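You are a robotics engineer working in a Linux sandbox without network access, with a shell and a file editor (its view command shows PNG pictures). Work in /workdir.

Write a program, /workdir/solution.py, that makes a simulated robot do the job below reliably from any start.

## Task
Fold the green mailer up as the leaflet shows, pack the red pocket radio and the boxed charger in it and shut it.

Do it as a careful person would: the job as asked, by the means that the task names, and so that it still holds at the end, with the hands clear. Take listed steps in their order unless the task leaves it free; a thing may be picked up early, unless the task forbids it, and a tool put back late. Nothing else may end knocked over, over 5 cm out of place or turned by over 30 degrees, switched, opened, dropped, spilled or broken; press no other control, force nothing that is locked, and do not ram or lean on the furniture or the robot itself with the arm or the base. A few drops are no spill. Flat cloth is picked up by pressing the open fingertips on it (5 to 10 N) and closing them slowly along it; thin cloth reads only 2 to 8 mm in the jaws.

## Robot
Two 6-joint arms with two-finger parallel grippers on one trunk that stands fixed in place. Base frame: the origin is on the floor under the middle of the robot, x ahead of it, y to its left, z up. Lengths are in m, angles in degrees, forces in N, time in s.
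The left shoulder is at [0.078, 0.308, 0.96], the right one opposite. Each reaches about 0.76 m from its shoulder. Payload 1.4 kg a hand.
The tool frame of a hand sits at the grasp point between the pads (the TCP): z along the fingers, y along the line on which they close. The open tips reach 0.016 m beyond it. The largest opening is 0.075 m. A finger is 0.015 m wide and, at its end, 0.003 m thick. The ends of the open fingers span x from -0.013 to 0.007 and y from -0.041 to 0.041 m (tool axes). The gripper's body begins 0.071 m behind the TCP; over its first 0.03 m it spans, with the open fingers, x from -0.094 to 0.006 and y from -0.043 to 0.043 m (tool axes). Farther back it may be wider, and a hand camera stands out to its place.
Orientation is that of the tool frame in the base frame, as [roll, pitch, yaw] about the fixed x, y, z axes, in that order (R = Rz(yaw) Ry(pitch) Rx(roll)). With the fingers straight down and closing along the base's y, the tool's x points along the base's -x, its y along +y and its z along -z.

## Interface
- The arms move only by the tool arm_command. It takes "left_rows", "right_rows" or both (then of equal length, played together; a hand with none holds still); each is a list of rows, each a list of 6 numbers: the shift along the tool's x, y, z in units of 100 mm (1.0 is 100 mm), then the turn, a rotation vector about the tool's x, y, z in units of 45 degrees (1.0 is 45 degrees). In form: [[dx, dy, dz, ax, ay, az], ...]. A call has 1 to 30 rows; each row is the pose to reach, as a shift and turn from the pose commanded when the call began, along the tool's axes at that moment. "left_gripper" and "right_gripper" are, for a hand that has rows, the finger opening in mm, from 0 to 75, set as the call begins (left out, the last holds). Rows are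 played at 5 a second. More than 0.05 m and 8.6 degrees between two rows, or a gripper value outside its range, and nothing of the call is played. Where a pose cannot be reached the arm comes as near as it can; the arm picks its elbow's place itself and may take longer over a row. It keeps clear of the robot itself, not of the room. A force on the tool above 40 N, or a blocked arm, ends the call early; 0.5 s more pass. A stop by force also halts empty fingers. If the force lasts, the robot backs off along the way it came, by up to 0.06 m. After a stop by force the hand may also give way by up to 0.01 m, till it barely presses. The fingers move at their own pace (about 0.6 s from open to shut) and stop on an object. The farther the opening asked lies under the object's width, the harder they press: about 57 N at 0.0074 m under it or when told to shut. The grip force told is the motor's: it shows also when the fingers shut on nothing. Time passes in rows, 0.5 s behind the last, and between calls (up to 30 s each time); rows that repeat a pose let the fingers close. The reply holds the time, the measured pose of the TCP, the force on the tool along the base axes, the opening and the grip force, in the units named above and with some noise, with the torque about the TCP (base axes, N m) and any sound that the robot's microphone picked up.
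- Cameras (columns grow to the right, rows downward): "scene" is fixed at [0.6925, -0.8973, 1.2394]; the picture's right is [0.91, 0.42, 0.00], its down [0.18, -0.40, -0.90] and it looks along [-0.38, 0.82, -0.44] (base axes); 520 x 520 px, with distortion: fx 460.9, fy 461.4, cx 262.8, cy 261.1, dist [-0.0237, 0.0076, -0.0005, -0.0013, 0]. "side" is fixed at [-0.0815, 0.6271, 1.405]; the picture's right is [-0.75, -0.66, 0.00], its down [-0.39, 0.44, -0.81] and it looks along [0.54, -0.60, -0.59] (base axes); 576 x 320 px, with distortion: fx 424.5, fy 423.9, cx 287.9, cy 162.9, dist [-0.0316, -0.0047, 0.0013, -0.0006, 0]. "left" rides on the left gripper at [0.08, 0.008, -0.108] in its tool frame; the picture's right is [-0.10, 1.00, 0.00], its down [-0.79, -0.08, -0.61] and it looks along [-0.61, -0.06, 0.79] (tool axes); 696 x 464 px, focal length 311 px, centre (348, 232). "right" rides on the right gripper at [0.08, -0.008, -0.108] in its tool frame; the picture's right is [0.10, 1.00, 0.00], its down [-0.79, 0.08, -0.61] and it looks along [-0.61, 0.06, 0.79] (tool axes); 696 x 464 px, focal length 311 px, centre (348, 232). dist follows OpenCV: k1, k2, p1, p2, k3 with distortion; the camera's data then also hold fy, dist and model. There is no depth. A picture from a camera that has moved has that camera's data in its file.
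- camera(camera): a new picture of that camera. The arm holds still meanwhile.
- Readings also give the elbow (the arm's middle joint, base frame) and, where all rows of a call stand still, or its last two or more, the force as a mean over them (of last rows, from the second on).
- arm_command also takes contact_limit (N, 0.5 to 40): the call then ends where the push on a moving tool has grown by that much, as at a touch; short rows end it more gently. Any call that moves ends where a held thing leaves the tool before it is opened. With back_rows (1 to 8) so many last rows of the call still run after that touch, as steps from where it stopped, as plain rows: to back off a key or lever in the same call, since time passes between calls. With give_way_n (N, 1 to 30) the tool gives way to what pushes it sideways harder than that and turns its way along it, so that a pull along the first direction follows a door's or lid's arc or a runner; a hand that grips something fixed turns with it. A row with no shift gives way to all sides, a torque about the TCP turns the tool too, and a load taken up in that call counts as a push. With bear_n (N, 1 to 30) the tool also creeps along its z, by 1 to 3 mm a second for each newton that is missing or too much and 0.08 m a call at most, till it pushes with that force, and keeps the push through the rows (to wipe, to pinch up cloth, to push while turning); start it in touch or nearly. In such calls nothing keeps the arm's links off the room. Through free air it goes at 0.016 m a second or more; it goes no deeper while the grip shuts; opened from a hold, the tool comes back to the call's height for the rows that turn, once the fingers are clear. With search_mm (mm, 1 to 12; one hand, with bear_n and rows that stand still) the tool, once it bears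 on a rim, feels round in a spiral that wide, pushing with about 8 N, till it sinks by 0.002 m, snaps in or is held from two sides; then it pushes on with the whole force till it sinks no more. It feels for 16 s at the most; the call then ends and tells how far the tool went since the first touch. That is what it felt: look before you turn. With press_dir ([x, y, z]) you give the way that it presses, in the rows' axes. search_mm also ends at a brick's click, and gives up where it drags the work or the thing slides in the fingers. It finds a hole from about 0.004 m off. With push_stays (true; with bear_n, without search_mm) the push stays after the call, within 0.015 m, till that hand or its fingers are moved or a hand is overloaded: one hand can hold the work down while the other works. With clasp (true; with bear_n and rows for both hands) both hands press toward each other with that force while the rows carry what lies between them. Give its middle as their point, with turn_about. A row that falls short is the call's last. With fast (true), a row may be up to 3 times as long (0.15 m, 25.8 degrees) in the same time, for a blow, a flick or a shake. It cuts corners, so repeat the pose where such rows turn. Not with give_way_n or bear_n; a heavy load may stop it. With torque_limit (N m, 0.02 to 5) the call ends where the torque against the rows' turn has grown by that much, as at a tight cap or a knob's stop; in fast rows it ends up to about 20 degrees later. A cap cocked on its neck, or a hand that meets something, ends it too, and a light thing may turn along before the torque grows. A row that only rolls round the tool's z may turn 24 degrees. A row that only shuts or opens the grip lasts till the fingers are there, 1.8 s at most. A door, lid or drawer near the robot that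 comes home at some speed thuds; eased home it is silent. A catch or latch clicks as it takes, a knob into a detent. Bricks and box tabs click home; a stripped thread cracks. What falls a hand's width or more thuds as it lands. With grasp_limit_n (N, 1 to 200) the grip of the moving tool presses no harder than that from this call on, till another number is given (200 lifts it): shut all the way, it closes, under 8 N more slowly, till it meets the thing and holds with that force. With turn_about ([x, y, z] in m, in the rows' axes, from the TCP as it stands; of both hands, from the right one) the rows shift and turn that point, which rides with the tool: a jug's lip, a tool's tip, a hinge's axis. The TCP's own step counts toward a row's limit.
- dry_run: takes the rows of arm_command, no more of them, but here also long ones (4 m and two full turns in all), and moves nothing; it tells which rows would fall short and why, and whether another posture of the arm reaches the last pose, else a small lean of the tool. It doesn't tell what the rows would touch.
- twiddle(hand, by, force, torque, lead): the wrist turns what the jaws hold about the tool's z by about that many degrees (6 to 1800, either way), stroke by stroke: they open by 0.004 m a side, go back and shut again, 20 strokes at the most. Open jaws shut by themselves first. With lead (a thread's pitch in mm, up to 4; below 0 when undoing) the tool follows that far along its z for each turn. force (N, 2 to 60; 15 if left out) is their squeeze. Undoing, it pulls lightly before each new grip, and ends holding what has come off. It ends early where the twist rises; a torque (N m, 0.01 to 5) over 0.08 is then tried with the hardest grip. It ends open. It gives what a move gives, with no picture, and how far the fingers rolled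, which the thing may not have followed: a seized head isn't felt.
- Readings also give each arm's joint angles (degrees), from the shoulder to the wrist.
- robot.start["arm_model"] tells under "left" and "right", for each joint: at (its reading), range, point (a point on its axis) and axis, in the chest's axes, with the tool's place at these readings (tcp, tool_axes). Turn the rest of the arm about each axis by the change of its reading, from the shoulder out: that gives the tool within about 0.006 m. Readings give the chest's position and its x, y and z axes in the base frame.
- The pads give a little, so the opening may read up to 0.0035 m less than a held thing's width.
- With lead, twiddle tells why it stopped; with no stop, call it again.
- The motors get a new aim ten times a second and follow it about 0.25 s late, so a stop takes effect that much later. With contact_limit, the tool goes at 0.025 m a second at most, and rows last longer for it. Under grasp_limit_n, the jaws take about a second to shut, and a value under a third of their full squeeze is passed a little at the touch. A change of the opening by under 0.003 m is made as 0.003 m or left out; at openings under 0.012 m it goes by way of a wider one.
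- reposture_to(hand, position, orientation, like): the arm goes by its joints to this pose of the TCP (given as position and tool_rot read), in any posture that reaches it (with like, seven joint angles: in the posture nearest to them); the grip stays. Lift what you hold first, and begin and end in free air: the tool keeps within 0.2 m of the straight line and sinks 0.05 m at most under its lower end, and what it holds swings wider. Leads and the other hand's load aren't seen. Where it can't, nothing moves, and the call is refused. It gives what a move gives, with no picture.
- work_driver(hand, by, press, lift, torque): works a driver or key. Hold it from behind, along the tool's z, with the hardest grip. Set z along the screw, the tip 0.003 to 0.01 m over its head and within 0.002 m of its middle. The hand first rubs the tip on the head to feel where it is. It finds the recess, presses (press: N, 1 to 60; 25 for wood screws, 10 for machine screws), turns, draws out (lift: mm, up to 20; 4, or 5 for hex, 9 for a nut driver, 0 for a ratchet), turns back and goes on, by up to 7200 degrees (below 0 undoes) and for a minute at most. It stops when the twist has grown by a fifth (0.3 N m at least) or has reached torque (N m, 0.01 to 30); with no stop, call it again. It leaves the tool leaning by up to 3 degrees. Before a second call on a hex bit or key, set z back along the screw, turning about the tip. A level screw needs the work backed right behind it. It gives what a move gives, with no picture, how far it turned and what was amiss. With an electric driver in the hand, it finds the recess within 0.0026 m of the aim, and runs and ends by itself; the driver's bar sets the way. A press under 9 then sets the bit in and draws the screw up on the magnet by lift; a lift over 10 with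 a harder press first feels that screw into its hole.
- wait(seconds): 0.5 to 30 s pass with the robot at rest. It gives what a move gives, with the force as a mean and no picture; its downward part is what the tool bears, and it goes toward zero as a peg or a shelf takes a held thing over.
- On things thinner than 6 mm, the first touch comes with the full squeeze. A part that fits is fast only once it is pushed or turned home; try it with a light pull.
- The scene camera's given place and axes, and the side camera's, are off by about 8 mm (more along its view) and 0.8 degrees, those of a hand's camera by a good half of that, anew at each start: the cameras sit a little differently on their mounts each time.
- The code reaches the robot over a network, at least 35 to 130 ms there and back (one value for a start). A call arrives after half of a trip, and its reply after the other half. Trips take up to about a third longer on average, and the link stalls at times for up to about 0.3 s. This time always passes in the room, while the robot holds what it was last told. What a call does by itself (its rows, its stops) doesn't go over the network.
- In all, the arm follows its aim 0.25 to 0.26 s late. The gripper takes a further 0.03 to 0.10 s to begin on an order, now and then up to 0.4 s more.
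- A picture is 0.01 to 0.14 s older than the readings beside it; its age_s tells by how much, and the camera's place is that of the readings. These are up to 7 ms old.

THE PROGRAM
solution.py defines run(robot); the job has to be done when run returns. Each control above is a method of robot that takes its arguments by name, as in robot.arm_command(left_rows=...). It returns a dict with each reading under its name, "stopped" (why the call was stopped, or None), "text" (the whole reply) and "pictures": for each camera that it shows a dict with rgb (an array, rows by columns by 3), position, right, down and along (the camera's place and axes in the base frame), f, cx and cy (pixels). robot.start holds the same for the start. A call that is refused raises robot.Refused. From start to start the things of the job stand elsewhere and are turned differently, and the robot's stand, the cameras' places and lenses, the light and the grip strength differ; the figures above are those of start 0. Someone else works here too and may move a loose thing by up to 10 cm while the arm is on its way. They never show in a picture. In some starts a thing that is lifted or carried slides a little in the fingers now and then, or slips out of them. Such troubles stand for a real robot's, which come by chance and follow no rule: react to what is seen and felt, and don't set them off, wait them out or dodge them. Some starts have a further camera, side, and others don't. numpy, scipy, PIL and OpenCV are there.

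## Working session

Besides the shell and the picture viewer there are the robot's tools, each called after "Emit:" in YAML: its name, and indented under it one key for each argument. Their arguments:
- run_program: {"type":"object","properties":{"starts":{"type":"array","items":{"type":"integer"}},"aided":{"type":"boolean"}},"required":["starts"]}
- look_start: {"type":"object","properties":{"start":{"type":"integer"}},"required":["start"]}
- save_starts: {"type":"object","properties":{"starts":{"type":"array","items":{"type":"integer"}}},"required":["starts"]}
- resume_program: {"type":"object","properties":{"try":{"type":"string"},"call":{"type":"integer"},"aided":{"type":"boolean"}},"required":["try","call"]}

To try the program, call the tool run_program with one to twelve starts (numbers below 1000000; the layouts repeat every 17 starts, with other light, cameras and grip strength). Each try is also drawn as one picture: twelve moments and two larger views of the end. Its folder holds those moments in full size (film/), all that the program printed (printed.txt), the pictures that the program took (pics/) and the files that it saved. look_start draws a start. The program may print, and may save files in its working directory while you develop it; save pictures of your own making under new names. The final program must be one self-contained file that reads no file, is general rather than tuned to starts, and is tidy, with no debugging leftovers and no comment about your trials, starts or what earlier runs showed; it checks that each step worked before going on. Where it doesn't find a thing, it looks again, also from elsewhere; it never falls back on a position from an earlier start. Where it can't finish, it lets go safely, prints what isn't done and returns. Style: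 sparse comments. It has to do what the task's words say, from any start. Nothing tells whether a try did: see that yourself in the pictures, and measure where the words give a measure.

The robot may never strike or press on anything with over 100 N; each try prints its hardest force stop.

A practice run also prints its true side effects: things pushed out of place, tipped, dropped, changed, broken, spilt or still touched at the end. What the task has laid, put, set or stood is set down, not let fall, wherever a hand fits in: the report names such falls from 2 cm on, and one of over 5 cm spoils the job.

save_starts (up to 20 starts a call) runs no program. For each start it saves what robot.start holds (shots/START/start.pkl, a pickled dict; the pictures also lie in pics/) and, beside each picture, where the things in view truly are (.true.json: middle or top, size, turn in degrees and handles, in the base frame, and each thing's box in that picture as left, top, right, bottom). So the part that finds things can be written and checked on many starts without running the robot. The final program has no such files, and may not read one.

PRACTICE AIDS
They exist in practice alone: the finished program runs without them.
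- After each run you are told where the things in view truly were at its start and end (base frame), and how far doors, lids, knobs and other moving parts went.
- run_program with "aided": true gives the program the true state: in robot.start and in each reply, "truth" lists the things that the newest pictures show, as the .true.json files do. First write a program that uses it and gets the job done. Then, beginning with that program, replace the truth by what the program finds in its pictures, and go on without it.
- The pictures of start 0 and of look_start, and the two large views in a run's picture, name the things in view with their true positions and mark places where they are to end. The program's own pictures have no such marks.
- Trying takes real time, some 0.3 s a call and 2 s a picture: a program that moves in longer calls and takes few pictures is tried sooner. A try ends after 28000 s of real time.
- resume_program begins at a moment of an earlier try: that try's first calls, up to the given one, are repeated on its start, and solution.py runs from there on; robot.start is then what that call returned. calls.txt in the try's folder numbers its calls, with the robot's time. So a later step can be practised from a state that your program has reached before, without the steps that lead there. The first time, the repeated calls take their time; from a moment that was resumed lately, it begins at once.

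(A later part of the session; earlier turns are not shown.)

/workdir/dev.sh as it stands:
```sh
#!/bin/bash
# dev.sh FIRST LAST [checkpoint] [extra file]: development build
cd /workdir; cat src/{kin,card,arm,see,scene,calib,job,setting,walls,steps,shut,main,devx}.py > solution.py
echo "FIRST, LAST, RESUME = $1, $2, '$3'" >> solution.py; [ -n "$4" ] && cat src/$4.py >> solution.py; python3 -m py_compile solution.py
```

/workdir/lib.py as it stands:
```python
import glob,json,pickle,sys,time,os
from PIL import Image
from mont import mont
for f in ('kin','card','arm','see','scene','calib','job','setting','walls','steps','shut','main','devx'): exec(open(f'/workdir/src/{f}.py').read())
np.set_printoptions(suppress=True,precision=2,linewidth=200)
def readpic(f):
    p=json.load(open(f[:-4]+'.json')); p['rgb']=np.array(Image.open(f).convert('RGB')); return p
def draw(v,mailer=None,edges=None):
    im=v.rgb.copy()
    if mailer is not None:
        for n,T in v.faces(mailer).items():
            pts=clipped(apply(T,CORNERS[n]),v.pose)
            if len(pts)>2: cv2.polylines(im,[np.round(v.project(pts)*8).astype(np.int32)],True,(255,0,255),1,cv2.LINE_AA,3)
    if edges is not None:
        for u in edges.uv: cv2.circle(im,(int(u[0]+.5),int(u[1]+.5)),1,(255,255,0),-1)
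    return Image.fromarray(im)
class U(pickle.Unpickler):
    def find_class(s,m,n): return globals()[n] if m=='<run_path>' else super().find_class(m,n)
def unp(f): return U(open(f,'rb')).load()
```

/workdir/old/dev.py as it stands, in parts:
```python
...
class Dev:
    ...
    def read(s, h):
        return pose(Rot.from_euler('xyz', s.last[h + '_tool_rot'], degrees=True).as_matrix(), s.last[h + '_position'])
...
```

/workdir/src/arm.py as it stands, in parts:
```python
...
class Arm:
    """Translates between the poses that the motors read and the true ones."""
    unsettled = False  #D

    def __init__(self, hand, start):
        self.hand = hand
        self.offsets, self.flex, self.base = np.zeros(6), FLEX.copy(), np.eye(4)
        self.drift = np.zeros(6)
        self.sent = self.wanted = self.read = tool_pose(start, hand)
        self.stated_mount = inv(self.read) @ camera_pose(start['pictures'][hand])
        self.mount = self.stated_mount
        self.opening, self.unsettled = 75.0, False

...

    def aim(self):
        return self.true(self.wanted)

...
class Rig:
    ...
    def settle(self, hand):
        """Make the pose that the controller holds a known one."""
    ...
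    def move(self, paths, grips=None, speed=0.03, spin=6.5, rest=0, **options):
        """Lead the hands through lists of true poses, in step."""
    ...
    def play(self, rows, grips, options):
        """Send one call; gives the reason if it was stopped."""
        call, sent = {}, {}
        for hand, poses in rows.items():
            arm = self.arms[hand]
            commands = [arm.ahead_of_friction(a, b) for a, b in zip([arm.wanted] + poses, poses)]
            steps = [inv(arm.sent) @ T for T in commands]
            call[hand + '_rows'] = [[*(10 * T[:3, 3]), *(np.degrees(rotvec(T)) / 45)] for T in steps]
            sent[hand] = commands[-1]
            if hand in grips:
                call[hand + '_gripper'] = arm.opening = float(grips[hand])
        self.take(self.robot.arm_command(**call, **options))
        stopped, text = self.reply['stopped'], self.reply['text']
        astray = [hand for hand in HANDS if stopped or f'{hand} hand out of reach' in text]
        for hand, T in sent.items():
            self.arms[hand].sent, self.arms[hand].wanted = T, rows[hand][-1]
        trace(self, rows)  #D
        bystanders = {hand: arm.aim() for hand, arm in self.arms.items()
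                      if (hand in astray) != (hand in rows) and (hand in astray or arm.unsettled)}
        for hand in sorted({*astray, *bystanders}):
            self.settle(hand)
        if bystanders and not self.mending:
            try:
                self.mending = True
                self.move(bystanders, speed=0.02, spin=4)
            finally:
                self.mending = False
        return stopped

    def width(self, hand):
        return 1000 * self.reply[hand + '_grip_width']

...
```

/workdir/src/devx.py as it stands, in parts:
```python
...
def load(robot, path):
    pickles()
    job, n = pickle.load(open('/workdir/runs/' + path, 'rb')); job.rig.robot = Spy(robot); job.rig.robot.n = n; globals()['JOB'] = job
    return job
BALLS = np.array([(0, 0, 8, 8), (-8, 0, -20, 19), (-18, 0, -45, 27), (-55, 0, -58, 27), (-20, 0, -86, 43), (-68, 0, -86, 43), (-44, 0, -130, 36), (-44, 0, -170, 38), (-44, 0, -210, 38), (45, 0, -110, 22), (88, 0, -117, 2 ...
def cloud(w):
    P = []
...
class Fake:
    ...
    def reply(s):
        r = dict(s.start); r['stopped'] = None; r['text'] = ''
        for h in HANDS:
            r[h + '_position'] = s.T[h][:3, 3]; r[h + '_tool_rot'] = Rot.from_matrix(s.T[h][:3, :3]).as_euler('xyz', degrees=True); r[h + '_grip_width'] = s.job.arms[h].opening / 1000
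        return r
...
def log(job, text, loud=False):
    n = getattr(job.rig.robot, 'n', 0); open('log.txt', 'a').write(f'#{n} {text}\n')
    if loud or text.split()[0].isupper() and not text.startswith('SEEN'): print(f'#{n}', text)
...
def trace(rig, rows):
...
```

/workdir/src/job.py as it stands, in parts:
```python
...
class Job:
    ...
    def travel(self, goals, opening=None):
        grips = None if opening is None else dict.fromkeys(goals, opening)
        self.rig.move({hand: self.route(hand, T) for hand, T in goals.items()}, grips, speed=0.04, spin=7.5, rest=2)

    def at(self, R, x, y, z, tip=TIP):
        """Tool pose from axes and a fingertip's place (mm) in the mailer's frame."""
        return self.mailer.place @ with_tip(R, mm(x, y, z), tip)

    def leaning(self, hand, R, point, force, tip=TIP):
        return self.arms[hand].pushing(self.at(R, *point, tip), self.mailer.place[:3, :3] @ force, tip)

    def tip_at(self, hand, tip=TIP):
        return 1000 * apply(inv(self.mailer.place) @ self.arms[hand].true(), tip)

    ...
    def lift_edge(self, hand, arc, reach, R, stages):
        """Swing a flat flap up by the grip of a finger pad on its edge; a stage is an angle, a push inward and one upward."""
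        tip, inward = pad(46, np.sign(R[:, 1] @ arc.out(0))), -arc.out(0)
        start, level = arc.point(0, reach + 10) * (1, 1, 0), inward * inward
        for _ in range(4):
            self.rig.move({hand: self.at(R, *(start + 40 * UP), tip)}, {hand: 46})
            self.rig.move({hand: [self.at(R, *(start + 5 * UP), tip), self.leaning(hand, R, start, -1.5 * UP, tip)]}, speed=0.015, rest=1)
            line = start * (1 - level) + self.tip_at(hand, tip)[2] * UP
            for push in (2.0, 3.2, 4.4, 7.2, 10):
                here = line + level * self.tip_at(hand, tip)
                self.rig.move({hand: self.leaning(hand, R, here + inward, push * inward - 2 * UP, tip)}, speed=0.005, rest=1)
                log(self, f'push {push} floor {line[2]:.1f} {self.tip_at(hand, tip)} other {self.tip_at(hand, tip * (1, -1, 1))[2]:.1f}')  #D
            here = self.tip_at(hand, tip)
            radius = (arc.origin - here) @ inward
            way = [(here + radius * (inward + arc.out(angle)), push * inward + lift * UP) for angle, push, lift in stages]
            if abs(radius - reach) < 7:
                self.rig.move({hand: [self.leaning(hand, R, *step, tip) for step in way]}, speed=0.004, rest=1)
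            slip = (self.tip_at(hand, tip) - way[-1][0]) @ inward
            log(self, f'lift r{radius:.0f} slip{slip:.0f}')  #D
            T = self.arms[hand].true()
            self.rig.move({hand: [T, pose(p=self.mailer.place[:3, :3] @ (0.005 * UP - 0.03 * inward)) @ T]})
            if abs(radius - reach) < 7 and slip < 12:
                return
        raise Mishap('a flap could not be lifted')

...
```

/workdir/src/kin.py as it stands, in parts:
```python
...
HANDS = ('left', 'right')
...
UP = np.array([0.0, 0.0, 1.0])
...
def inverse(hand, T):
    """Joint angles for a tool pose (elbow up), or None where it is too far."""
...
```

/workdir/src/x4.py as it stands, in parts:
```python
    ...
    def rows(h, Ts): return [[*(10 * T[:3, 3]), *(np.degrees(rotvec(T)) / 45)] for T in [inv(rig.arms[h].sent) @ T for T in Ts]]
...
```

Emit:
resume_program:
  try: "068_start30"
  call: 82

```text
start 30: the program ran to its end; ended at 181 s after 8 calls; force stops 0; side effects: none; picture: runs/069_start30/film.png
truly, at the start (base frame, m): green mailer middle [0.395, -0.043, 0.741], turned 150.0 degrees; red pocket radio middle [0.375, -0.462, 0.749], turned -123.0 degrees; green mailer inside top [0.393, -0.046, 0.743], turned 150.0 degrees; boxed charger middle [0.438, 0.331, 0.748], turned -108.0 degrees; green mailer right front ear middle [0.338, 0.082, 0.741], turned to -0.0 degrees (shut 90.0, open 0.0); green mailer right wall top middle [0.261, 0.035, 0.741], turned to -0.0 degrees (shut 90.0, open 0.0); green mailer right inner wall middle [0.234, 0.051, 0.741], turned to -0.0 degrees (shut 90.0, open 0.0); green mailer right outer wall middle [0.289, 0.019, 0.741], turned to -0.0 degrees (shut 90.0, open 0.0); green mailer front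 wall middle [0.436, 0.026, 0.741], turned to 0.0 degrees (shut 90.0, open 0.0); green mailer lid middle [0.314, -0.181, 0.741], turned to -0.0 degrees (shut 90.0, open 0.0); green mailer right lid wing middle [0.225, -0.129, 0.741], turned to 0.0 degrees (shut 90.0, open 0.0); green mailer back wall middle [0.354, -0.113, 0.741], turned to -0.0 degrees (shut 90.0, open 0.0); green mailer tuck flap middle [0.276, -0.245, 0.741], turned to -0.0 degrees (shut 90.0, open 0.0); green mailer right back ear middle [0.258, -0.054, 0.741], turned to 0.0 degrees (shut 90.0, open 0.0); green mailer left lid wing middle [0.403, -0.233, 0.741], turned to 0.0 degrees (shut 90.0, open 0.0); green mailer left back ear middle [0.452, -0.168, 0.741], turned to 0.0 degrees (shut 90.0, open 0.0)
truly, at the end (base frame, m): green mailer middle [0.38, -0.02, 0.742], turned 176.0 degrees; red pocket radio middle [0.375, -0.462, 0.749], turned -123.0 degrees; green mailer inside top [0.38, -0.024, 0.743], turned 176.0 degrees; boxed charger middle [0.441, 0.366, 0.748], turned 10.0 degrees; green mailer front wall middle [0.386, 0.06, 0.742], turned to 0.0 degrees (shut 90.0, open 0.0); green mailer back wall middle [0.375, -0.101, 0.742], turned to -0.0 degrees (shut 90.0, open 0.0); green mailer left front ear middle [0.498, 0.051, 0.742], turned to 0.0 degrees (shut 90.0, open 0.0); green mailer left outer wall middle [0.503, -0.029, 0.742], turned to 0.0 degrees (shut 90.0, open 0.0); green mailer right front ear middle [0.273, 0.066, 0.742], turned to 0.0 degrees (shut 90.0, open 0.0); green mailer right outer wall middle [0.258, -0.012, 0.742], turned to 0.0 degrees (shut 90.0, open 0.0); green mailer left wall top middle [0.535, -0.031, 0.742], turned to -0.0 degrees (shut 90.0,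 open 0.0); green mailer left back ear middle [0.487, -0.107, 0.742], turned to 0.0 degrees (shut 90.0, open 0.0); green mailer tuck flap middle [0.365, -0.255, 0.742], turned to 0.0 degrees (shut 90.0, open 0.0); green mailer right back ear middle [0.263, -0.092, 0.742], turned to 0.0 degrees (shut 90.0, open 0.0); green mailer right wall top middle [0.226, -0.01, 0.742], turned to -0.0 degrees (shut 90.0, open 0.0); green mailer lid middle [0.37, -0.18, 0.742], turned to -0.0 degrees (shut 90.0, open 0.0)
truly, parts that move: green mailer right front ear turns from 90 (shut) to 0 (open) degrees: -0 at the start, -0 to -0 on the way, 0 at the end; green mailer right wall top turns from 90 (shut) to 0 (open) degrees: -0 at the start, -0 to -0 on the way, -0 at the end; green mailer right inner wall turns from 90 (shut) to 0 (open) degrees: -0 at the start, -0 to -0 on the way, -0 at the end; green mailer right outer wall turns from 90 (shut) to 0 (open) degrees: -0 at the start, -0 to -0 on the way, 0 at the end; green mailer front wall turns from 90 (shut) to 0 (open) degrees: 0 at the start, 0 to 0 on the way, 0 at the end; green mailer lid turns from 90 (shut) to 0 (open) degrees: -0 at the start, -0 to -0 on the way, -0 at the end; green mailer right lid wing turns from 90 (shut) to 0 (open) degrees: 0 at the start, 0 to 0.1 on the way, 0.1 at the end; green mailer back wall turns from 90 (shut) to 0 (open) degrees: -0 at the start, -0 to -0 on the way, -0 at the end
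pinned dq [-0.1, -3.4, -1.8, -1.4, -6.8, 1.2] F [0.0, -1.1, 11.7] [382.8, 8.1, 752.3]
after reposture of right dq [-0.1, -3.4, -1.8, -1.4, -6.8, 1.2] F [0.2, 0.1, 12.1] [382.8, 8.1, 752.3]
wait dq [-0.1, -3.4, -1.7, -1.4, -6.8, 1.2] F [1.0, -1.2, 11.5] [382.7, 8.1, 752.3]
zero row dq [-0.1, -3.5, -1.3, -2.1, -6.8, 1.6] F [1.0, -0.2, 11.5] [382.4, 7.7, 752.3]
up dq [-0.2, 0.3, -0.4, 0.1, -0.0, 0.1] F [-3.6, 1.3, 0.9] [386.0, 7.6, 811.1]
up dq [-0.0, 0.1, -0.3, 0.1, 0.0, 0.1] F [0.4, -0.2, -0.6] [385.4, 7.2, 832.5]
```

```bash
cd /workdir && python3 - <<'E'
s=open('src/arm.py').read()
old=s[s.index("        stopped, text = self.reply['stopped'], self.reply['text']"):s.index("    def width(self")]
new='''        stopped = self.reply['stopped']
        for hand, T in sent.items():
            self.arms[hand].sent, self.arms[hand].wanted = T, rows[hand][-1]
        trace(self, rows)  #D
        short = [hand for hand in rows if f'{hand} hand out of reach' in self.reply['text']]
        astray = HANDS if stopped else [hand for hand in rows if short or self.arms[hand].unsettled]
        self.mend(astray, [hand for hand in astray if hand not in (rows if stopped else short)])
        return stopped

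    def mend(self, astray, resuming):
        """Settle hands whose commanded pose is in doubt, and take some of them back to their aims."""
        aims = {hand: self.arms[hand].aim() for hand in resuming}
        for hand in astray:
            self.settle(hand)
        if aims and not self.mending:
            try:
                self.mending = True
                self.move(aims, speed=0.02, spin=4, rest=1)
            finally:
                self.mending = False

'''
s=s.replace(old,new)
s=s.replace('''    unsettled = False  #D

''','''
''')
s=s.replace('''    def aim(self):
''','''    def lag(self):
        """The most that a joint reads off its aim, in degrees."""
        return np.abs(inverse(self.hand, self.read) - inverse(self.hand, self.wanted)).max()

    def aim(self):
''')
open('src/arm.py','w').write(s)
s=open('src/job.py').read()
s=s.replace('''grips, speed=0.04, spin=7.5, rest=2)
''','''grips, speed=0.04, spin=7.5, rest=2)
        astray = [hand for hand in goals if self.arms[hand].lag() > 1.4]
        if astray: log(self, f'ASTRAY {astray} {[self.arms[h].lag() for h in astray]}')  #D
        self.rig.mend(astray, astray)
''')
s=s.replace("self.leaning(hand, R, start, -1.5 * UP, tip)]}","self.leaning(hand, R, start, -3 * UP, tip)]}")
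s=s.replace('''                here = line + level * self.tip_at(hand, tip)
''','''                here = line + level * self.tip_at(hand, tip)
                if (arc.origin - here) @ inward < reach - 10:
                    break
''')
open('src/job.py','w').write(s)
E
sed -n 30,48p src/arm.py; cat src/steps.py; ./dev.sh 3 9 068_start30/ck_3.pkl
```

```text
    u, _, vt = np.linalg.svd(np.c_[picture['right'], picture['down'], picture['along']])
    return pose(u @ vt, picture['position'])


def tool_pose(reply, hand):
    return pose(Rot.from_euler('xyz', reply[hand + '_tool_rot'], degrees=True).as_matrix(), reply[hand + '_position'])


class Arm:
    """Translates between the poses that the motors read and the true ones."""

    def __init__(self, hand, start):
        self.hand = hand
        self.offsets, self.flex, self.base = np.zeros(6), FLEX.copy(), np.eye(4)
        self.drift = np.zeros(6)
        self.sent = self.wanted = self.read = tool_pose(start, hand)
        self.stated_mount = inv(self.read) @ camera_pose(start['pictures'][hand])
        self.mount = self.stated_mount
        self.opening, self.unsettled = 75.0, False


def sideways(hand, tilt, lean):
    """Tool axes for a side wall: closing across it, tilted in toward the box and leaning away from the lid."""
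    return sided(hand, 180, tilt, 270) @ turn((0, 1, 0), -lean)


class Folding(Walls):
    def ear(self, hand, wall):
        s, name = -SIDE[hand], f'{hand} {wall} ear'
        if wall == 'back':
            start = 155 if hand == 'right' or self.stand.clearance(apply(self.mailer.place, mm(-260, 150, 60))) > 0.03 else 140
            way, holds = 1, [(start, 50, start + 92), (start, 50, start + 92), (min(start, 140), 48, 230), (125, 45, 215)]
        else:
            way, holds = -1, [(165, 52, 258), (165, 52, 258), (165, 52, 258), (163, 51, 256)]

        def step(angle, force):
            *hold, y = [np.interp(angle, (0, 35, 90, 140), column) for column in (*zip(*holds), (60, 64, 70, 64))]
            point, normal = self.spot(name, {name: angle}, s * 127, way * y)
            return sided(hand, *hold), point - 6 * normal, force * normal

        aside = pose(p=self.mailer.place[:3, :3] @ mm(s * 55, -15 * way, 45))
        first = self.leaning(hand, *step(-45, 0))
        self.rig.move({hand: [raised(aside @ first, 0.04), aside @ first, first]}, {hand: 0})
        self.sweep(hand, [step(*a) for a in ((0, 2), (20, 3), (40, 2.5), (65, 2), (90, 2), (115, 2), (140, 2))])
        self.rig.move({hand: self.leaning(hand, *step(160, 1.5))}, speed=0.008, rest=1)
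        self.mailer = self.mailer.changed({name: 85})
        back = [self.leaning(hand, *step(angle, 0)) for angle in (140, 115, 90, 60)]
        self.rig.move({hand: back + [aside @ back[-1]]}, speed=0.02)

    def press_up(self, hand, wall):
        """Stand a wall up again that has been leant back."""
        s = -SIDE[hand]
        arc = Arc(s * 82, 51.4, 90) if wall == 'back' else Arc(s * 65, -51.4, -90)
        R = sided(hand, 182, 60, 272) if wall == 'back' else sided(hand, 135, 34, 325)
        aside = pose(p=self.mailer.place[:3, :3] @ mm(s * 90, 0, 20))
        first = self.leaning(hand, *arc.push(R, 42, 42))
        self.rig.move({hand: [aside @ first, first]}, {hand: 0})
        self.rig.move({hand: [self.leaning(hand, *arc.push(R, a, 38, f)) for a, f in ((70, 1), (92, 4))]}, speed=0.008, rest=2)
        self.rig.move({hand: [first, aside @ first]}, speed=0.02)

    def side(self, hand):
        s, outward = -SIDE[hand], 90 + 90 * SIDE[hand]
        self.pin_base(other(hand))
        if self.spot(f'{hand} inner', {}, s * 214, 0)[0][2] < 14:
            self.lift_edge(hand, Arc(s * 154.5, -22, outward), 59.5, sideways(hand, 7, 5),
                           ((0, 10, 0), (8, 10, 1.3), (16, 10, 1.5), (24, 9, 1.5), (34, 7.5, 1), (48, 6, 0)))
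        self.crease_top(hand)
        self.stand_by(other(hand))

    def side_bent(self, hand):
        self.check_place(doubts={f'{hand} outer': 12, f'{hand} top': 20, f'{hand} inner': 5})
        outer, top = (self.mailer.folds[f'{hand} {part}'] for part in ('outer', 'top'))
        if outer > 18 and outer + top > 62:
            return True
        self.retire(*HANDS)
        return False

    def crease_top(self, hand):
        """Clamp the inner wall and the strip beside it, and fold the outer wall's top crease over the fingertips."""
        s = -SIDE[hand]
        arc = Arc(s * 93.2, -30, 90 + 90 * SIDE[hand])
        R = sideways(hand, 57, 15)
        lower = pad(40, -np.sign(R[2, 1]))
        self.rig.move({hand: [self.at(R, s * 232, -30, z, lower) for z in (40, 4)]}, {hand: 40})
        self.rig.move({hand: [self.at(R, s * x, -30, z, lower) for x, z in ((185, 4), (160, 12))]}, speed=0.012)
        self.sweep(hand, [(R, arc.point(a, 59) - 1.5 * arc.up(a), 2 * arc.up(a)) for a in (22, 30)], lower)
        for opening in (24, 10):
            self.rig.move({hand: self.leaning(hand, R, arc.point(30, 59) - 1.5 * arc.up(30), 2 * arc.up(30), pad(opening, np.sign(lower[1])))},
                          {hand: opening}, speed=0.004)
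        self.sweep(hand, [(R, arc.point(31, 59), 1.5 * arc.up(31))] * 2)
        self.rig.move({}, {hand: 0}, rest=5, grasp_limit_n=40)

        def held(outer, wall, force):
            R = sideways(hand, 90 - wall, 15)
            return self.leaning(hand, R, arc.point(outer, 58) + 2.5 * arc.out((outer + wall) / 2 + 45), force * arc.up(outer))

        self.stand_by(other(hand))
        self.rig.move({hand: [held(*p) for p in ((28, 50, -1), (22, 70, -2.5), (13, 96, -3), (5, 121, -3.5))]}, speed=0.008, spin=5, rest=2)
        self.rig.move({hand: [held(8, 100, -1), held(12, 75, 0)]}, speed=0.008, spin=5)
        self.pin_base(other(hand))
        self.rig.move({hand: [held(*p) for p in ((25, 80, 2.5), (45, 90, 3.5), (62, 102, 4.5))]}, speed=0.008, spin=5, rest=2)
        self.rig.move({hand: [held(50, 97, 1), held(38, 90, 0)]}, speed=0.008, spin=5)
        self.mailer = self.mailer.changed({f'{hand} outer': 30, f'{hand} top': 53})
        self.rig.move({}, {hand: 30}, rest=2)
        self.rig.move({hand: held(38, 90, 0) @ pose(p=mm(0, 0, -80))})

    def hold_walls(self, hand):
        """Draw the front and back walls upright by the two ears on this hand's side, and keep them so."""
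        s, edge, R = -SIDE[hand], mm(-28, 0, -8), sided(hand, 174, 46, 174)
        self.rig.move({hand: [self.at(R, s * 125, -12, 120, edge)]}, {hand: 50})
        self.rig.move({hand: [self.at(R, s * 98, -3, 68, edge)]}, {hand: 73})
        point = vec(s * 98, -1, 57)
        point = point + self.sweep(hand, [(R, point + 6 * UP, np.zeros(3))] * 2, edge)
        for opening, force in ((73, 4), (73, 9), (73, 13), (63, 13), (52, 13)):
            self.rig.move({hand: self.leaning(hand, R, point, -force * UP, edge)}, {hand: opening}, speed=0.01, rest=2)
            twist = rotvec((inv(self.mailer.place) @ self.arms[hand].true())[:3, :3] @ R.T)[0]
            R = turn((1, 0, 0), np.degrees(twist)) @ R

    def roll(self, hand):
        """With one finger behind the outer wall, roll the inner wall over the ears with the other and pinch it home."""
        s, lead, clicks = -SIDE[hand], np.zeros(3), self.rig.clicks

        def jaws(tilt, lean, opening, x, z, push=0.0, down=0.0):
            R = sideways(hand, tilt, lean)
            point, tip = vec(s * (x + max(0, -tilt) * (58 - z) / 57), -12, z), pad(opening, np.sign(s * R[0, 1]))
            return point, tip, self.leaning(hand, R, point + lead, vec(-s * push, 0, -down), tip)

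        def go(steps, opening, force, rest=2):
            self.rig.move({hand: [jaws(*step)[2] for step in steps]}, {hand: opening}, speed=0.008, spin=3, rest=rest, grasp_limit_n=force)

        self.rig.move({hand: [jaws(30, 10, 48, 235, 90)[2], jaws(55, 10, 48, 222, 24)[2]]}, {hand: 48})
        for step in ((55, 12, 48, 165, 24, 1), (54, 14, 48, 134, 26, 2), (43, 18, 48, 110, 30, 3, 1), (28, 22, 48, 94.5, 26, 3, 3.5),
                     (19, 24, 40, 94.5, 23, 2, 3.5), (8, 26, 33, 94.5, 19, 1, 3)):
            go([step], step[2], 30)
            point, tip, _ = jaws(*step)
            lead = np.clip(lead + 0.6 * (point - self.tip_at(hand, tip)), -6, 6)
        for opening in (30, 17, 30, 17):
            go([(-8 if opening > 20 else -2, 26, opening, 94.5, 18, 0, 1.5)], opening, 30)
            closing = [(tilt, 26, width, 94.5, 19) for tilt, width in ((-8, 22), (-5, 18), (-2, 13), (1, 9.5)) if width < opening]
            for force in (15, 22, 32):
                go(closing, 0, force, 5)
                closing = closing[-1:]
                if self.rig.width(hand) < 12:
                    go([(-2, 26, 9.5, 94.5, 12, 0, 4)], 0, force, 5)
                    go([(0, 26, 9, 94.5, 12)], 9, force, 6)
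                    break
            tab(self, hand, f'opened {opening} pinched {force}')  #D
            if self.rig.clicks > clicks:
                break
        self.mailer = self.mailer.changed({f'{hand} {part}': 90 for part in ('outer', 'top', 'inner', 'front ear', 'back ear')})
        self.rig.move({hand: self.at(sideways(hand, 0, 26), s * 90, -12, 14)}, {hand: 36}, rest=1, grasp_limit_n=200)
        self.rig.move({hand: [self.at(sideways(hand, 0, lean), s * 90, -14, z) for lean, z in ((26, 20), (16, 82))]}, speed=0.02)

    def seat(self, hand):
        """Lay the side of the shut fingers on the rolled wall's top and press."""
        s, R = -SIDE[hand], sideways(hand, 68, 10)
        flank = mm(-8, -9 * np.sign(R[2, 1]), -4)
        self.rig.move({hand: [self.at(sideways(hand, 30, 10), s * 110, -14, 100), self.at(R, s * 88, -12, 75, flank)]}, {hand: 0}, grasp_limit_n=200)
        self.rig.move({hand: [self.leaning(hand, R, vec(s * 88, -12, 60), -f * UP, flank) for f in (1, 14)]}, speed=0.012, spin=4, rest=1)
        rub = [self.leaning(hand, R, vec(s * 88, -12, 60), vec(f, 0, -17), flank) for f in (0, 4, -4, 4, -4, 4, -4, 0)]
        self.rig.move({hand: rub}, speed=0.012, spin=4, rest=3)

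    def pin_base(self, hand):
        self.pin(hand, sided(other(hand), 52, 27, 280), -SIDE[hand] * 33, -12, 20, above=80)

    def stand_by(self, hand):
        self.unpin(hand, max(0.01, 0.08 - self.tip_at(hand)[2] / 1000))
        self.rig.move({hand: self.at(sided(other(hand), 40, 33, 280), -SIDE[hand] * 70, -20, 90)})

    def retire(self, *hands):
        self.rig.move({hand: self.at(sided(hand, 130, 20, 310), -SIDE[hand] * 290, -60, 150) for hand in hands})

    def fold_ears(self):
        for hand in HANDS:
            names = [f'{hand} {wall} ear' for wall in ('back', 'front')]

            def fold():
                self.retire(*HANDS)
                self.pin_base(other(hand))
                for name in names:
                    if self.mailer.folds[name] < 55:
                        self.ear(hand, name.split()[1])
                if hand == 'right':
                    self.press_up(hand, 'front')
                    self.press_up(hand, 'back')
                self.stand_by(other(hand))

            def folded():
                self.check_place(doubts=dict.fromkeys(names, 40) | {'front': 8, 'back': 8})
                return all(self.mailer.folds[name] >= 55 for name in names)

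            self.repeat(fold, folded, f'the {hand} ears do not stay folded in')
            self.mailer = self.mailer.changed(dict.fromkeys(names, 85))

    def lock(self, hand):
        if hand == 'left':
            self.hold_walls('right')
            self.roll('left')
            self.unpin('right', 0.05)
            self.rig.move({'right': self.at(slanted(174, 40, 174), 130, -30, 120)})
            self.seat('left')
        else:
            self.seat('left')
            self.roll('right')
            self.seat('right')
            self.stand_by('right')
        self.stand_by('left')

    def locked(self, hand, clicks):
        """A tab that has clicked home holds its wall up."""
        parts = [f'{hand} {part}' for part in ('outer', 'top', 'inner')]
        self.check_place(doubts=dict.fromkeys(parts, 3 if self.rig.clicks > clicks else 20) | {'front': 5, 'back': 5})
        return self.rig.clicks > clicks and self.mailer.folds[parts[0]] > 80

    def lock_side(self, hand):
        self.retire(*HANDS)
        self.repeat(lambda: self.side(hand), lambda: self.side_bent(hand), f'the {hand} side wall does not bend')
        stage(self, f'{hand}_bent')  #D
        clicks = self.rig.clicks
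        self.repeat(lambda: self.lock(hand), lambda: self.locked(hand, clicks), f'the {hand} side wall does not lock')
```

Emit:
resume_program:
  try: "068_start30"
  call: 82
  aided: true

```text
start 30: the program ran to its end; ended at 170 s after 1 calls; force stops 0; side effects: none; picture: runs/070_start30/film.png
truly, at the start (base frame, m): green mailer middle [0.395, -0.043, 0.741], turned 150.0 degrees; red pocket radio middle [0.375, -0.462, 0.749], turned -123.0 degrees; green mailer inside top [0.393, -0.046, 0.743], turned 150.0 degrees; boxed charger middle [0.438, 0.331, 0.748], turned -108.0 degrees; green mailer right front ear middle [0.338, 0.082, 0.741], turned to -0.0 degrees (shut 90.0, open 0.0); green mailer right wall top middle [0.261, 0.035, 0.741], turned to -0.0 degrees (shut 90.0, open 0.0); green mailer right inner wall middle [0.234, 0.051, 0.741], turned to -0.0 degrees (shut 90.0, open 0.0); green mailer right outer wall middle [0.289, 0.019, 0.741], turned to -0.0 degrees (shut 90.0, open 0.0); green mailer front wall middle [0.436, 0.026, 0.741], turned to 0.0 degrees (shut 90.0, open 0.0); green mailer lid middle [0.314, -0.181, 0.741], turned to -0.0 degrees (shut 90.0, open 0.0); green mailer right lid wing middle [0.225, -0.129, 0.741], turned to 0.0 degrees (shut 90.0, open 0.0); green mailer back wall middle [0.354, -0.113, 0.741], turned to -0.0 degrees (shut 90.0, open 0.0); green mailer tuck flap middle [0.276, -0.245, 0.741], turned to -0.0 degrees (shut 90.0, open 0.0); green mailer right back ear middle [0.258, -0.054, 0.741], turned to 0.0 degrees (shut 90.0, open 0.0); green mailer left lid wing middle [0.403, -0.233, 0.741], turned to 0.0 degrees (shut 90.0, open 0.0); green mailer left back ear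 middle [0.452, -0.168, 0.741], turned to 0.0 degrees (shut 90.0, open 0.0)
truly, at the end (base frame, m): green mailer middle [0.382, -0.022, 0.742], turned 176.0 degrees; red pocket radio middle [0.375, -0.462, 0.749], turned -123.0 degrees; green mailer inside top [0.381, -0.026, 0.743], turned 176.0 degrees; boxed charger middle [0.441, 0.366, 0.748], turned 10.0 degrees; green mailer front wall middle [0.387, 0.058, 0.742], turned to -0.0 degrees (shut 90.0, open 0.0); green mailer tuck flap middle [0.365, -0.256, 0.742], turned to 0.0 degrees (shut 90.0, open 0.0); green mailer lid middle [0.371, -0.181, 0.741], turned to 0.0 degrees (shut 90.0, open 0.0); green mailer right front ear middle [0.275, 0.065, 0.742], turned to 0.0 degrees (shut 90.0, open 0.0); green mailer right lid wing middle [0.268, -0.174, 0.742], turned to 0.1 degrees (shut 90.0, open 0.0); green mailer left front ear middle [0.499, 0.049, 0.742], turned to 0.0 degrees (shut 90.0, open 0.0); green mailer left lid wing middle [0.474, -0.188, 0.742], turned to 0.0 degrees (shut 90.0, open 0.0); green mailer back wall middle [0.376, -0.102, 0.742], turned to -0.0 degrees (shut 90.0, open 0.0); green mailer right back ear middle [0.264, -0.093, 0.742], turned to 0.0 degrees (shut 90.0, open 0.0); green mailer right outer wall middle [0.259, -0.013, 0.742], turned to 0.0 degrees (shut 90.0, open 0.0); green mailer left back ear middle [0.488, -0.108, 0.742], turned to 0.0 degrees (shut 90.0, open 0.0); green mailer left outer wall middle [0.504, -0.03, 0.742], turned to 0.0 degrees (shut 90.0, open 0.0)
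truly, parts that move: green mailer right front ear turns from 90 (shut) to 0 (open) degrees: -0 at the start, -0 to -0 on the way, 0 at the end; green mailer right wall top turns from 90 (shut) to 0 (open) degrees: -0 at the start, -0 to -0 on the way, -0 at the end; green mailer right inner wall turns from 90 (shut) to 0 (open) degrees: -0 at the start, -0 to -0 on the way, -0 at the end; green mailer right outer wall turns from 90 (shut) to 0 (open) degrees: -0 at the start, -0 to -0 on the way, 0 at the end; green mailer front wall turns from 90 (shut) to 0 (open) degrees: 0 at the start, 0 to 0 on the way, -0 at the end; green mailer lid turns from 90 (shut) to 0 (open) degrees: -0 at the start, -0 to -0 on the way, 0 at the end; green mailer right lid wing turns from 90 (shut) to 0 (open) degrees: 0 at the start, 0 to 0.1 on the way, 0.1 at the end; green mailer back wall turns from 90 (shut) to 0 (open) degrees: -0 at the start, -0 to -0 on the way, -0 at the end
#83 CRASH ^^^^^^^^^^^^^^^^^^^^^^^^^^^^^^^^^^^^^^^^^^^^^^^^^^^^^^^^^^^^^^^^^^^^^^^^^^^^^^^^^^^^^^^^^^^
                  dict.fromkeys(HANDS, 75))
                  ^^^^^^^^^^^^^^^^^^^^^^^^^
  File "solution.py", line 370, in move
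    stopped = self.play({hand: r[i:i + 30] for hand, r in rows.items()}, grips, options)
  File "solution.py", line 397, in play
    astray = HANDS if stopped else [hand for hand in rows if short or self.arms[hand].unsettled]
                                                                      ^^^^^^^^^^^^^^^^^^^^^^^^^
AttributeError: 'Arm' object has no attribute 'unsettled'
```

```bash
cd /workdir && python3 - <<'E'
s=open('src/devx.py').read()
s=s.replace("job.rig.robot.n = n; globals()['JOB'] = job\n","job.rig.robot.n = n; globals()['JOB'] = job\n    for a in job.arms.values(): a.__dict__.setdefault('unsettled', False)\n    for k, v in vars(Rig(robot) if 'pictures' in robot.start and 'left' in robot.start['pictures'] else job.rig).items(): job.rig.__dict__.setdefault(k, v)\n")
open('src/devx.py','w').write(s)
E
./dev.sh 3 9 068_start30/ck_3.pkl; grep -n "mending\|lost_at" src/arm.py | head -3; python3 - <<'E'
exec(open('/workdir/lib.py').read())
j,n=unp('/workdir/runs/068_start30/ck_3.pkl'); print(list(vars(j.rig)), list(vars(j)))
E
```

```text
96:        self.clicks, self.lost_at, self.mending = 0, None, False
141:                self.lost_at = {hand: arm.true() for hand, arm in self.arms.items()}
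173:        if aims and not self.mending:
['robot', 'reply', 'clicks', 'lost_at', 'mending', 'arms'] ['rig', 'arms', 'mailer', 'table', 'held', 'stand', 'items', 'calibration', 'first', 'second', 'turning', 'off']
```

```bash
cd /workdir && sed -i '/for k, v in vars(Rig(robot)/d' src/devx.py && ./dev.sh 3 9 068_start30/ck_3.pkl && grep -n "def load" -A6 src/devx.py
```

```text
45:def load(robot, path):
46-    pickles()
47-    job, n = pickle.load(open('/workdir/runs/' + path, 'rb')); job.rig.robot = Spy(robot); job.rig.robot.n = n; globals()['JOB'] = job
48-    for a in job.arms.values(): a.__dict__.setdefault('unsettled', False)
49-    return job
50-BALLS = np.array([(0, 0, 8, 8), (-8, 0, -20, 19), (-18, 0, -45, 27), (-55, 0, -58, 27), (-20, 0, -86, 43), (-68, 0, -86, 43), (-44, 0, -130, 36), (-44, 0, -170, 38), (-44, 0, -210, 38), (45, 0, -110, 22), (88, 0, -117, 29)]) / 1000
51-def cloud(w):
```

Emit:
resume_program:
  try: "068_start30"
  call: 82
  aided: true

```text
start 30: the program ran to its end; ended at 380 s after 111 calls; force stops 0; side effects: none; picture: runs/071_start30/film.png
truly, at the start (base frame, m): green mailer middle [0.395, -0.043, 0.741], turned 150.0 degrees; red pocket radio middle [0.375, -0.462, 0.749], turned -123.0 degrees; green mailer inside top [0.393, -0.046, 0.743], turned 150.0 degrees; boxed charger middle [0.438, 0.331, 0.748], turned -108.0 degrees; green mailer right front ear middle [0.338, 0.082, 0.741], turned to -0.0 degrees (shut 90.0, open 0.0); green mailer right wall top middle [0.261, 0.035, 0.741], turned to -0.0 degrees (shut 90.0, open 0.0); green mailer right inner wall middle [0.234, 0.051, 0.741], turned to -0.0 degrees (shut 90.0, open 0.0); green mailer right outer wall middle [0.289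, 0.019, 0.741], turned to -0.0 degrees (shut 90.0, open 0.0); green mailer front wall middle [0.436, 0.026, 0.741], turned to 0.0 degrees (shut 90.0, open 0.0); green mailer lid middle [0.314, -0.181, 0.741], turned to -0.0 degrees (shut 90.0, open 0.0); green mailer right lid wing middle [0.225, -0.129, 0.741], turned to 0.0 degrees (shut 90.0, open 0.0); green mailer back wall middle [0.354, -0.113, 0.741], turned to -0.0 degrees (shut 90.0, open 0.0); green mailer tuck flap middle [0.276, -0.245, 0.741], turned to -0.0 degrees (shut 90.0, open 0.0); green mailer right back ear middle [0.258, -0.054, 0.741], turned to 0.0 degrees (shut 90.0, open 0.0); green mailer left lid wing middle [0.403, -0.233, 0.741], turned to 0.0 degrees (shut 90.0, open 0.0); green mailer left back ear middle [0.452, -0.168, 0.741], turned to 0.0 degrees (shut 90.0, open 0.0)
truly, at the end (base frame, m): green mailer middle [0.384, -0.018, 0.749], turned 176.0 degrees; red pocket radio middle [0.375, -0.462, 0.749], turned -123.0 degrees; green mailer inside top [0.383, -0.022, 0.75], turned 176.0 degrees; boxed charger middle [0.441, 0.366, 0.748], turned 10.0 degrees; green mailer front wall middle [0.389, 0.059, 0.769], turned to 17.4 degrees (shut 90.0, open 0.0); green mailer tuck flap middle [0.367, -0.251, 0.742], turned to 0.0 degrees (shut 90.0, open 0.0); green mailer right front ear middle [0.277, 0.066, 0.768], turned to 0.0 degrees (shut 90.0, open 0.0); green mailer lid middle [0.372, -0.176, 0.742], turned to 0.2 degrees (shut 90.0, open 0.0); green mailer left front ear middle [0.501, 0.05, 0.768], turned to 0.0 degrees (shut 90.0, open 0.0); green mailer right lid wing middle [0.27, -0.169, 0.742], turned to 0.1 degrees (shut 90.0, open 0.0); green mailer left lid wing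 middle [0.475, -0.184, 0.742], turned to 0.0 degrees (shut 90.0, open 0.0); green mailer back wall middle [0.378, -0.098, 0.742], turned to 8.3 degrees (shut 90.0, open 0.0); green mailer right outer wall middle [0.261, -0.009, 0.75], turned to 1.2 degrees (shut 90.0, open 0.0); green mailer right back ear middle [0.266, -0.088, 0.742], turned to 0.1 degrees (shut 90.0, open 0.0); green mailer left back ear middle [0.49, -0.104, 0.742], turned to 0.1 degrees (shut 90.0, open 0.0); green mailer left outer wall middle [0.506, -0.026, 0.75], turned to 1.2 degrees (shut 90.0, open 0.0)
truly, parts that move: green mailer right front ear turns from 90 (shut) to 0 (open) degrees: -0 at the start, -0 to -0 on the way, 0 at the end; green mailer right wall top turns from 90 (shut) to 0 (open) degrees: -0 at the start, -0 to -0 on the way, -0 at the end; green mailer right inner wall turns from 90 (shut) to 0 (open) degrees: -0 at the start, -0 to -0 on the way, -0 at the end; green mailer right outer wall turns from 90 (shut) to 0 (open) degrees: -0 at the start, -0 to 3.8 on the way, 1.2 at the end; green mailer front wall turns from 90 (shut) to 0 (open) degrees: 0 at the start, 0 to 42.4 on the way, 17.4 at the end; green mailer lid turns from 90 (shut) to 0 (open) degrees: -0 at the start, -0 to 0.3 on the way, 0.2 at the end; green mailer right lid wing turns from 90 (shut) to 0 (open) degrees: 0 at the start, 0 to 0.1 on the way, 0.1 at the end; green mailer back wall turns from 90 (shut) to 0 (open) degrees: -0 at the start, -0 to 40.1 on the way, 8.3 at the end
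#105 AGAIN the creases of the front and back walls do not bend
mishap: a flap could not be lifted
#149 AGAIN the creases of the front and back walls do not bend
mishap: a flap could not be lifted
#193 AGAIN the creases of the front and back walls do not bend
#193 TROUBLE in the front and back walls: the creases of the front and back walls do not bend
```

```bash
cd /workdir && cut -c1-200 runs/071_start30/log.txt | head -40; cut -c1-200 runs/071_start30/trace.txt | head -24
```

```text
#82 --- the front and back walls t0
#88 push 2.0 floor 0.1 [  20.6 -113.9    0.8] other 5.4
#89 push 3.2 floor 0.1 [  20.5 -110.6    0.4] other 4.6
#90 push 4.4 floor 0.1 [  20.8 -110.4    0.4] other 4.3
#91 push 7.2 floor 0.1 [  20.4 -110.6    0.7] other 4.4
#92 push 10 floor 0.1 [  20.3 -110.8    1. ] other 4.1
#93 lift r162 slip1
#105 SEEN [383. -19.] 176 moved [0. 2.] -0 mis 0.194>0.026 err [1.0, 3.0, 0] f=42/18 b=1/10 l=-0/-0
#105 AGAIN the creases of the front and back walls do not bend
#110 push 2.0 floor 1.8 [  17.6 -109.     1.5] other 6.8
#111 push 3.2 floor 1.8 [  18.  -106.7    1.2] other 5.4
#112 push 4.4 floor 1.8 [  17.9 -106.9    1.4] other 5.2
#113 push 7.2 floor 1.8 [  17.6 -107.     2.1] other 5.7
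#114 push 10 floor 1.8 [  17.6 -106.9    3.9] other 7.3
#115 lift r158 slip21
#119 push 2.0 floor 1.0 [  18.9 -111.6    2.1] other 7.0
#120 push 3.2 floor 1.0 [  18.4 -107.1    0.7] other 5.1
#121 push 4.4 floor 1.0 [  17.9 -107.     1. ] other 5.0
#122 push 7.2 floor 1.0 [  18.  -107.4    1.7] other 5.6
#123 push 10 floor 1.0 [  18.2 -106.9    3.8] other 7.4
#124 lift r158 slip20
#128 push 2.0 floor 1.5 [  17.2 -108.8    3.3] other 8.8
#129 push 3.2 floor 1.5 [  17.5 -107.1    1.5] other 5.5
#130 push 4.4 floor 1.5 [  17.5 -107.2    1.6] other 5.3
#131 push 7.2 floor 1.5 [  17.2 -107.3    2.2] other 5.8
#132 push 10 floor 1.5 [  17.4 -106.5    5.7] other 9.1
#133 lift r158 slip21
#137 push 2.0 floor 1.3 [  17.2 -109.1    3.4] other 8.5
#138 push 3.2 floor 1.3 [  17.4 -107.3    1.1] other 5.6
#139 push 4.4 floor 1.3 [  17.3 -107.4    1.5] other 5.3
#140 push 7.2 floor 1.3 [  17.1 -107.7    2. ] other 5.7
#141 push 10 floor 1.3 [  16.9 -107.5    3. ] other 6.5
#142 lift r159 slip25
#149 SEEN [384. -18.] 176 moved [1. 2.] -0 mis 0.030>0.028 err [1.0, 2.0, 0] f=41/18 b=1/10 l=-1/0
#149 AGAIN the creases of the front and back walls do not bend
#154 push 2.0 floor 2.1 [  16.2 -109.9    4.3] other 9.5
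#155 push 3.2 floor 2.1 [  17.  -107.1    1.3] other 5.5
#156 push 4.4 floor 2.1 [  16.9 -106.8    1.5] other 5.4
#157 push 7.2 floor 2.1 [  16.7 -107.1    2.5] other 6.1
#158 push 10 floor 2.1 [  16.6 -106.2    5.1] other 8.6
#83 stand_off<stand_walls<run l n11 tip[383, 152, 878] dq[0.4, -0.1, 0.5, -0.7, 0.2, 0.6] F[-3, 2, -1] w75 | r n11 tip[360, -236, 910] dq[0.0, 0.3, -0.4, 0.4, 0.3, 0.0] F[-5, 0, -1] w75
#84 pin<break_creases<repeat r n6 tip[356, -96, 830] dq[-0.1, -0.2, 0.4, -0.0, 0.1, 0.2] F[-3, 0, 1] w0
#85 pin<break_creases<repeat r n12 tip[358, -92, 746] dq[0.1, -4.8, -2.0, -1.2, -11.1, 2.7] F[0, -1, 19] w0
#86 lift_edge<break_creases<repeat l n5 tip[369, 76, 781] dq[0.0, 0.3, -0.3, 0.1, 0.0, -0.2] F[-5, 3, 1] w46
#87 lift_edge<break_creases<repeat l n5 tip[366, 78, 742] dq[0.0, -0.8, -0.2, 0.7, -0.1, 0.1] F[-1, 0, 6] w46
#88 lift_edge<break_creases<repeat l n4 tip[367, 71, 743] dq[-0.0, -0.4, -0.0, 1.0, 0.6, 0.1] F[1, 0, 0] w46
#89 lift_edge<break_creases<repeat l n4 tip[367, 68, 742] dq[-0.5, -0.2, 0.1, 1.9, 1.6, -0.3] F[-1, 4, 2] w46
#90 lift_edge<break_creases<repeat l n3 tip[367, 67, 742] dq[-1.0, -0.0, 0.2, 3.0, 2.5, -0.8] F[-1, 5, 2] w46
#91 lift_edge<break_creases<repeat l n4 tip[367, 68, 743] dq[-1.6, 0.0, 0.8, 4.1, 4.5, -1.3] F[2, 5, 1] w46
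#92 lift_edge<break_creases<repeat l n4 tip[367, 68, 743] dq[-1.9, 0.3, 0.9, 5.8, 6.9, -1.7] F[0, 9, 0] w47
#93 lift_edge<break_creases<repeat l n30 tip[364, 26, 851] dq[-1.5, -0.7, 0.2, 6.0, 5.8, -1.5] F[-1, 7, 3] w46
#94 lift_edge<break_creases<repeat l n4 tip[368, 57, 854] dq[-0.1, 0.3, -0.3, 0.0, 0.3, 0.0] F[3, -4, 1] w46
#95 break_creases<repeat<stand_walls l n9 tip[373, 117, 751] dq[-0.1, -0.2, -0.2, 0.1, 0.1, 0.2] F[0, -1, 2] w0
#96 break_creases<repeat<stand_walls l n4 tip[367, 77, 744] dq[-0.0, -0.0, 0.3, -0.3, -0.2, -0.1] F[0, 0, 1] w0
#97 unpin<break_creases<repeat r n8 tip[358, -92, 808] dq[-0.2, -0.1, 0.1, -0.1, -0.3, 0.1] F[1, 0, 0] w0
#98 pin<break_creases<repeat r n3 tip[363, -23, 810] dq[0.2, -0.0, 0.0, -0.4, 0.1, -0.0] F[-4, -2, 1] w0
#99 pin<break_creases<repeat r n12 tip[362, -22, 745] dq[0.0, -5.6, -3.2, -2.2, -8.3, 1.6] F[0, -1, 21] w0
#100 break_creases<repeat<stand_walls l n9 tip[366, 67, 767] dq[-0.3, 1.4, 0.4, 0.1, 4.0, -1.1] F[1, 0, -6] w0
#101 break_creases<repeat<stand_walls l n6 tip[391, 90, 801] dq[-0.3, 0.2, -0.3, 0.3, -0.4, -0.1] F[0, 1, -2] w0
#102 unpin<break_creases<repeat r n11 tip[362, -21, 846] dq[0.0, 0.0, -0.0, -0.2, -0.2, 0.2] F[3, 0, -1] w0
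#103 stand_off<walls_reach<<lambda> l n8 tip[383, 155, 881] dq[-0.2, -0.3, 0.1, -0.1, -0.1, -0.2] F[1, 1, 0] w75 | r n8 tip[359, -236, 910] dq[-0.2, -0.1, 0.1, 0.0, 0.0, -0.1] F[-4, 0, -2] w75
#106 pin<break_creases<repeat r n6 tip[358, -95, 828] dq[-0.2, 0.2, 0.3, -0.3, 0.1, -0.0] F[2, -1, 1] w0
#107 pin<break_creases<repeat r n12 tip[357, -91, 746] dq[-0.3, -4.5, -2.2, -1.1, -11.9, 2.4] F[1, -2, 21] w0
#108 lift_edge<break_creases<repeat l n5 tip[369, 77, 782] dq[0.1, 0.2, -0.4, 0.3, -0.0, 0.3] F[-3, 2, 0] w46
```

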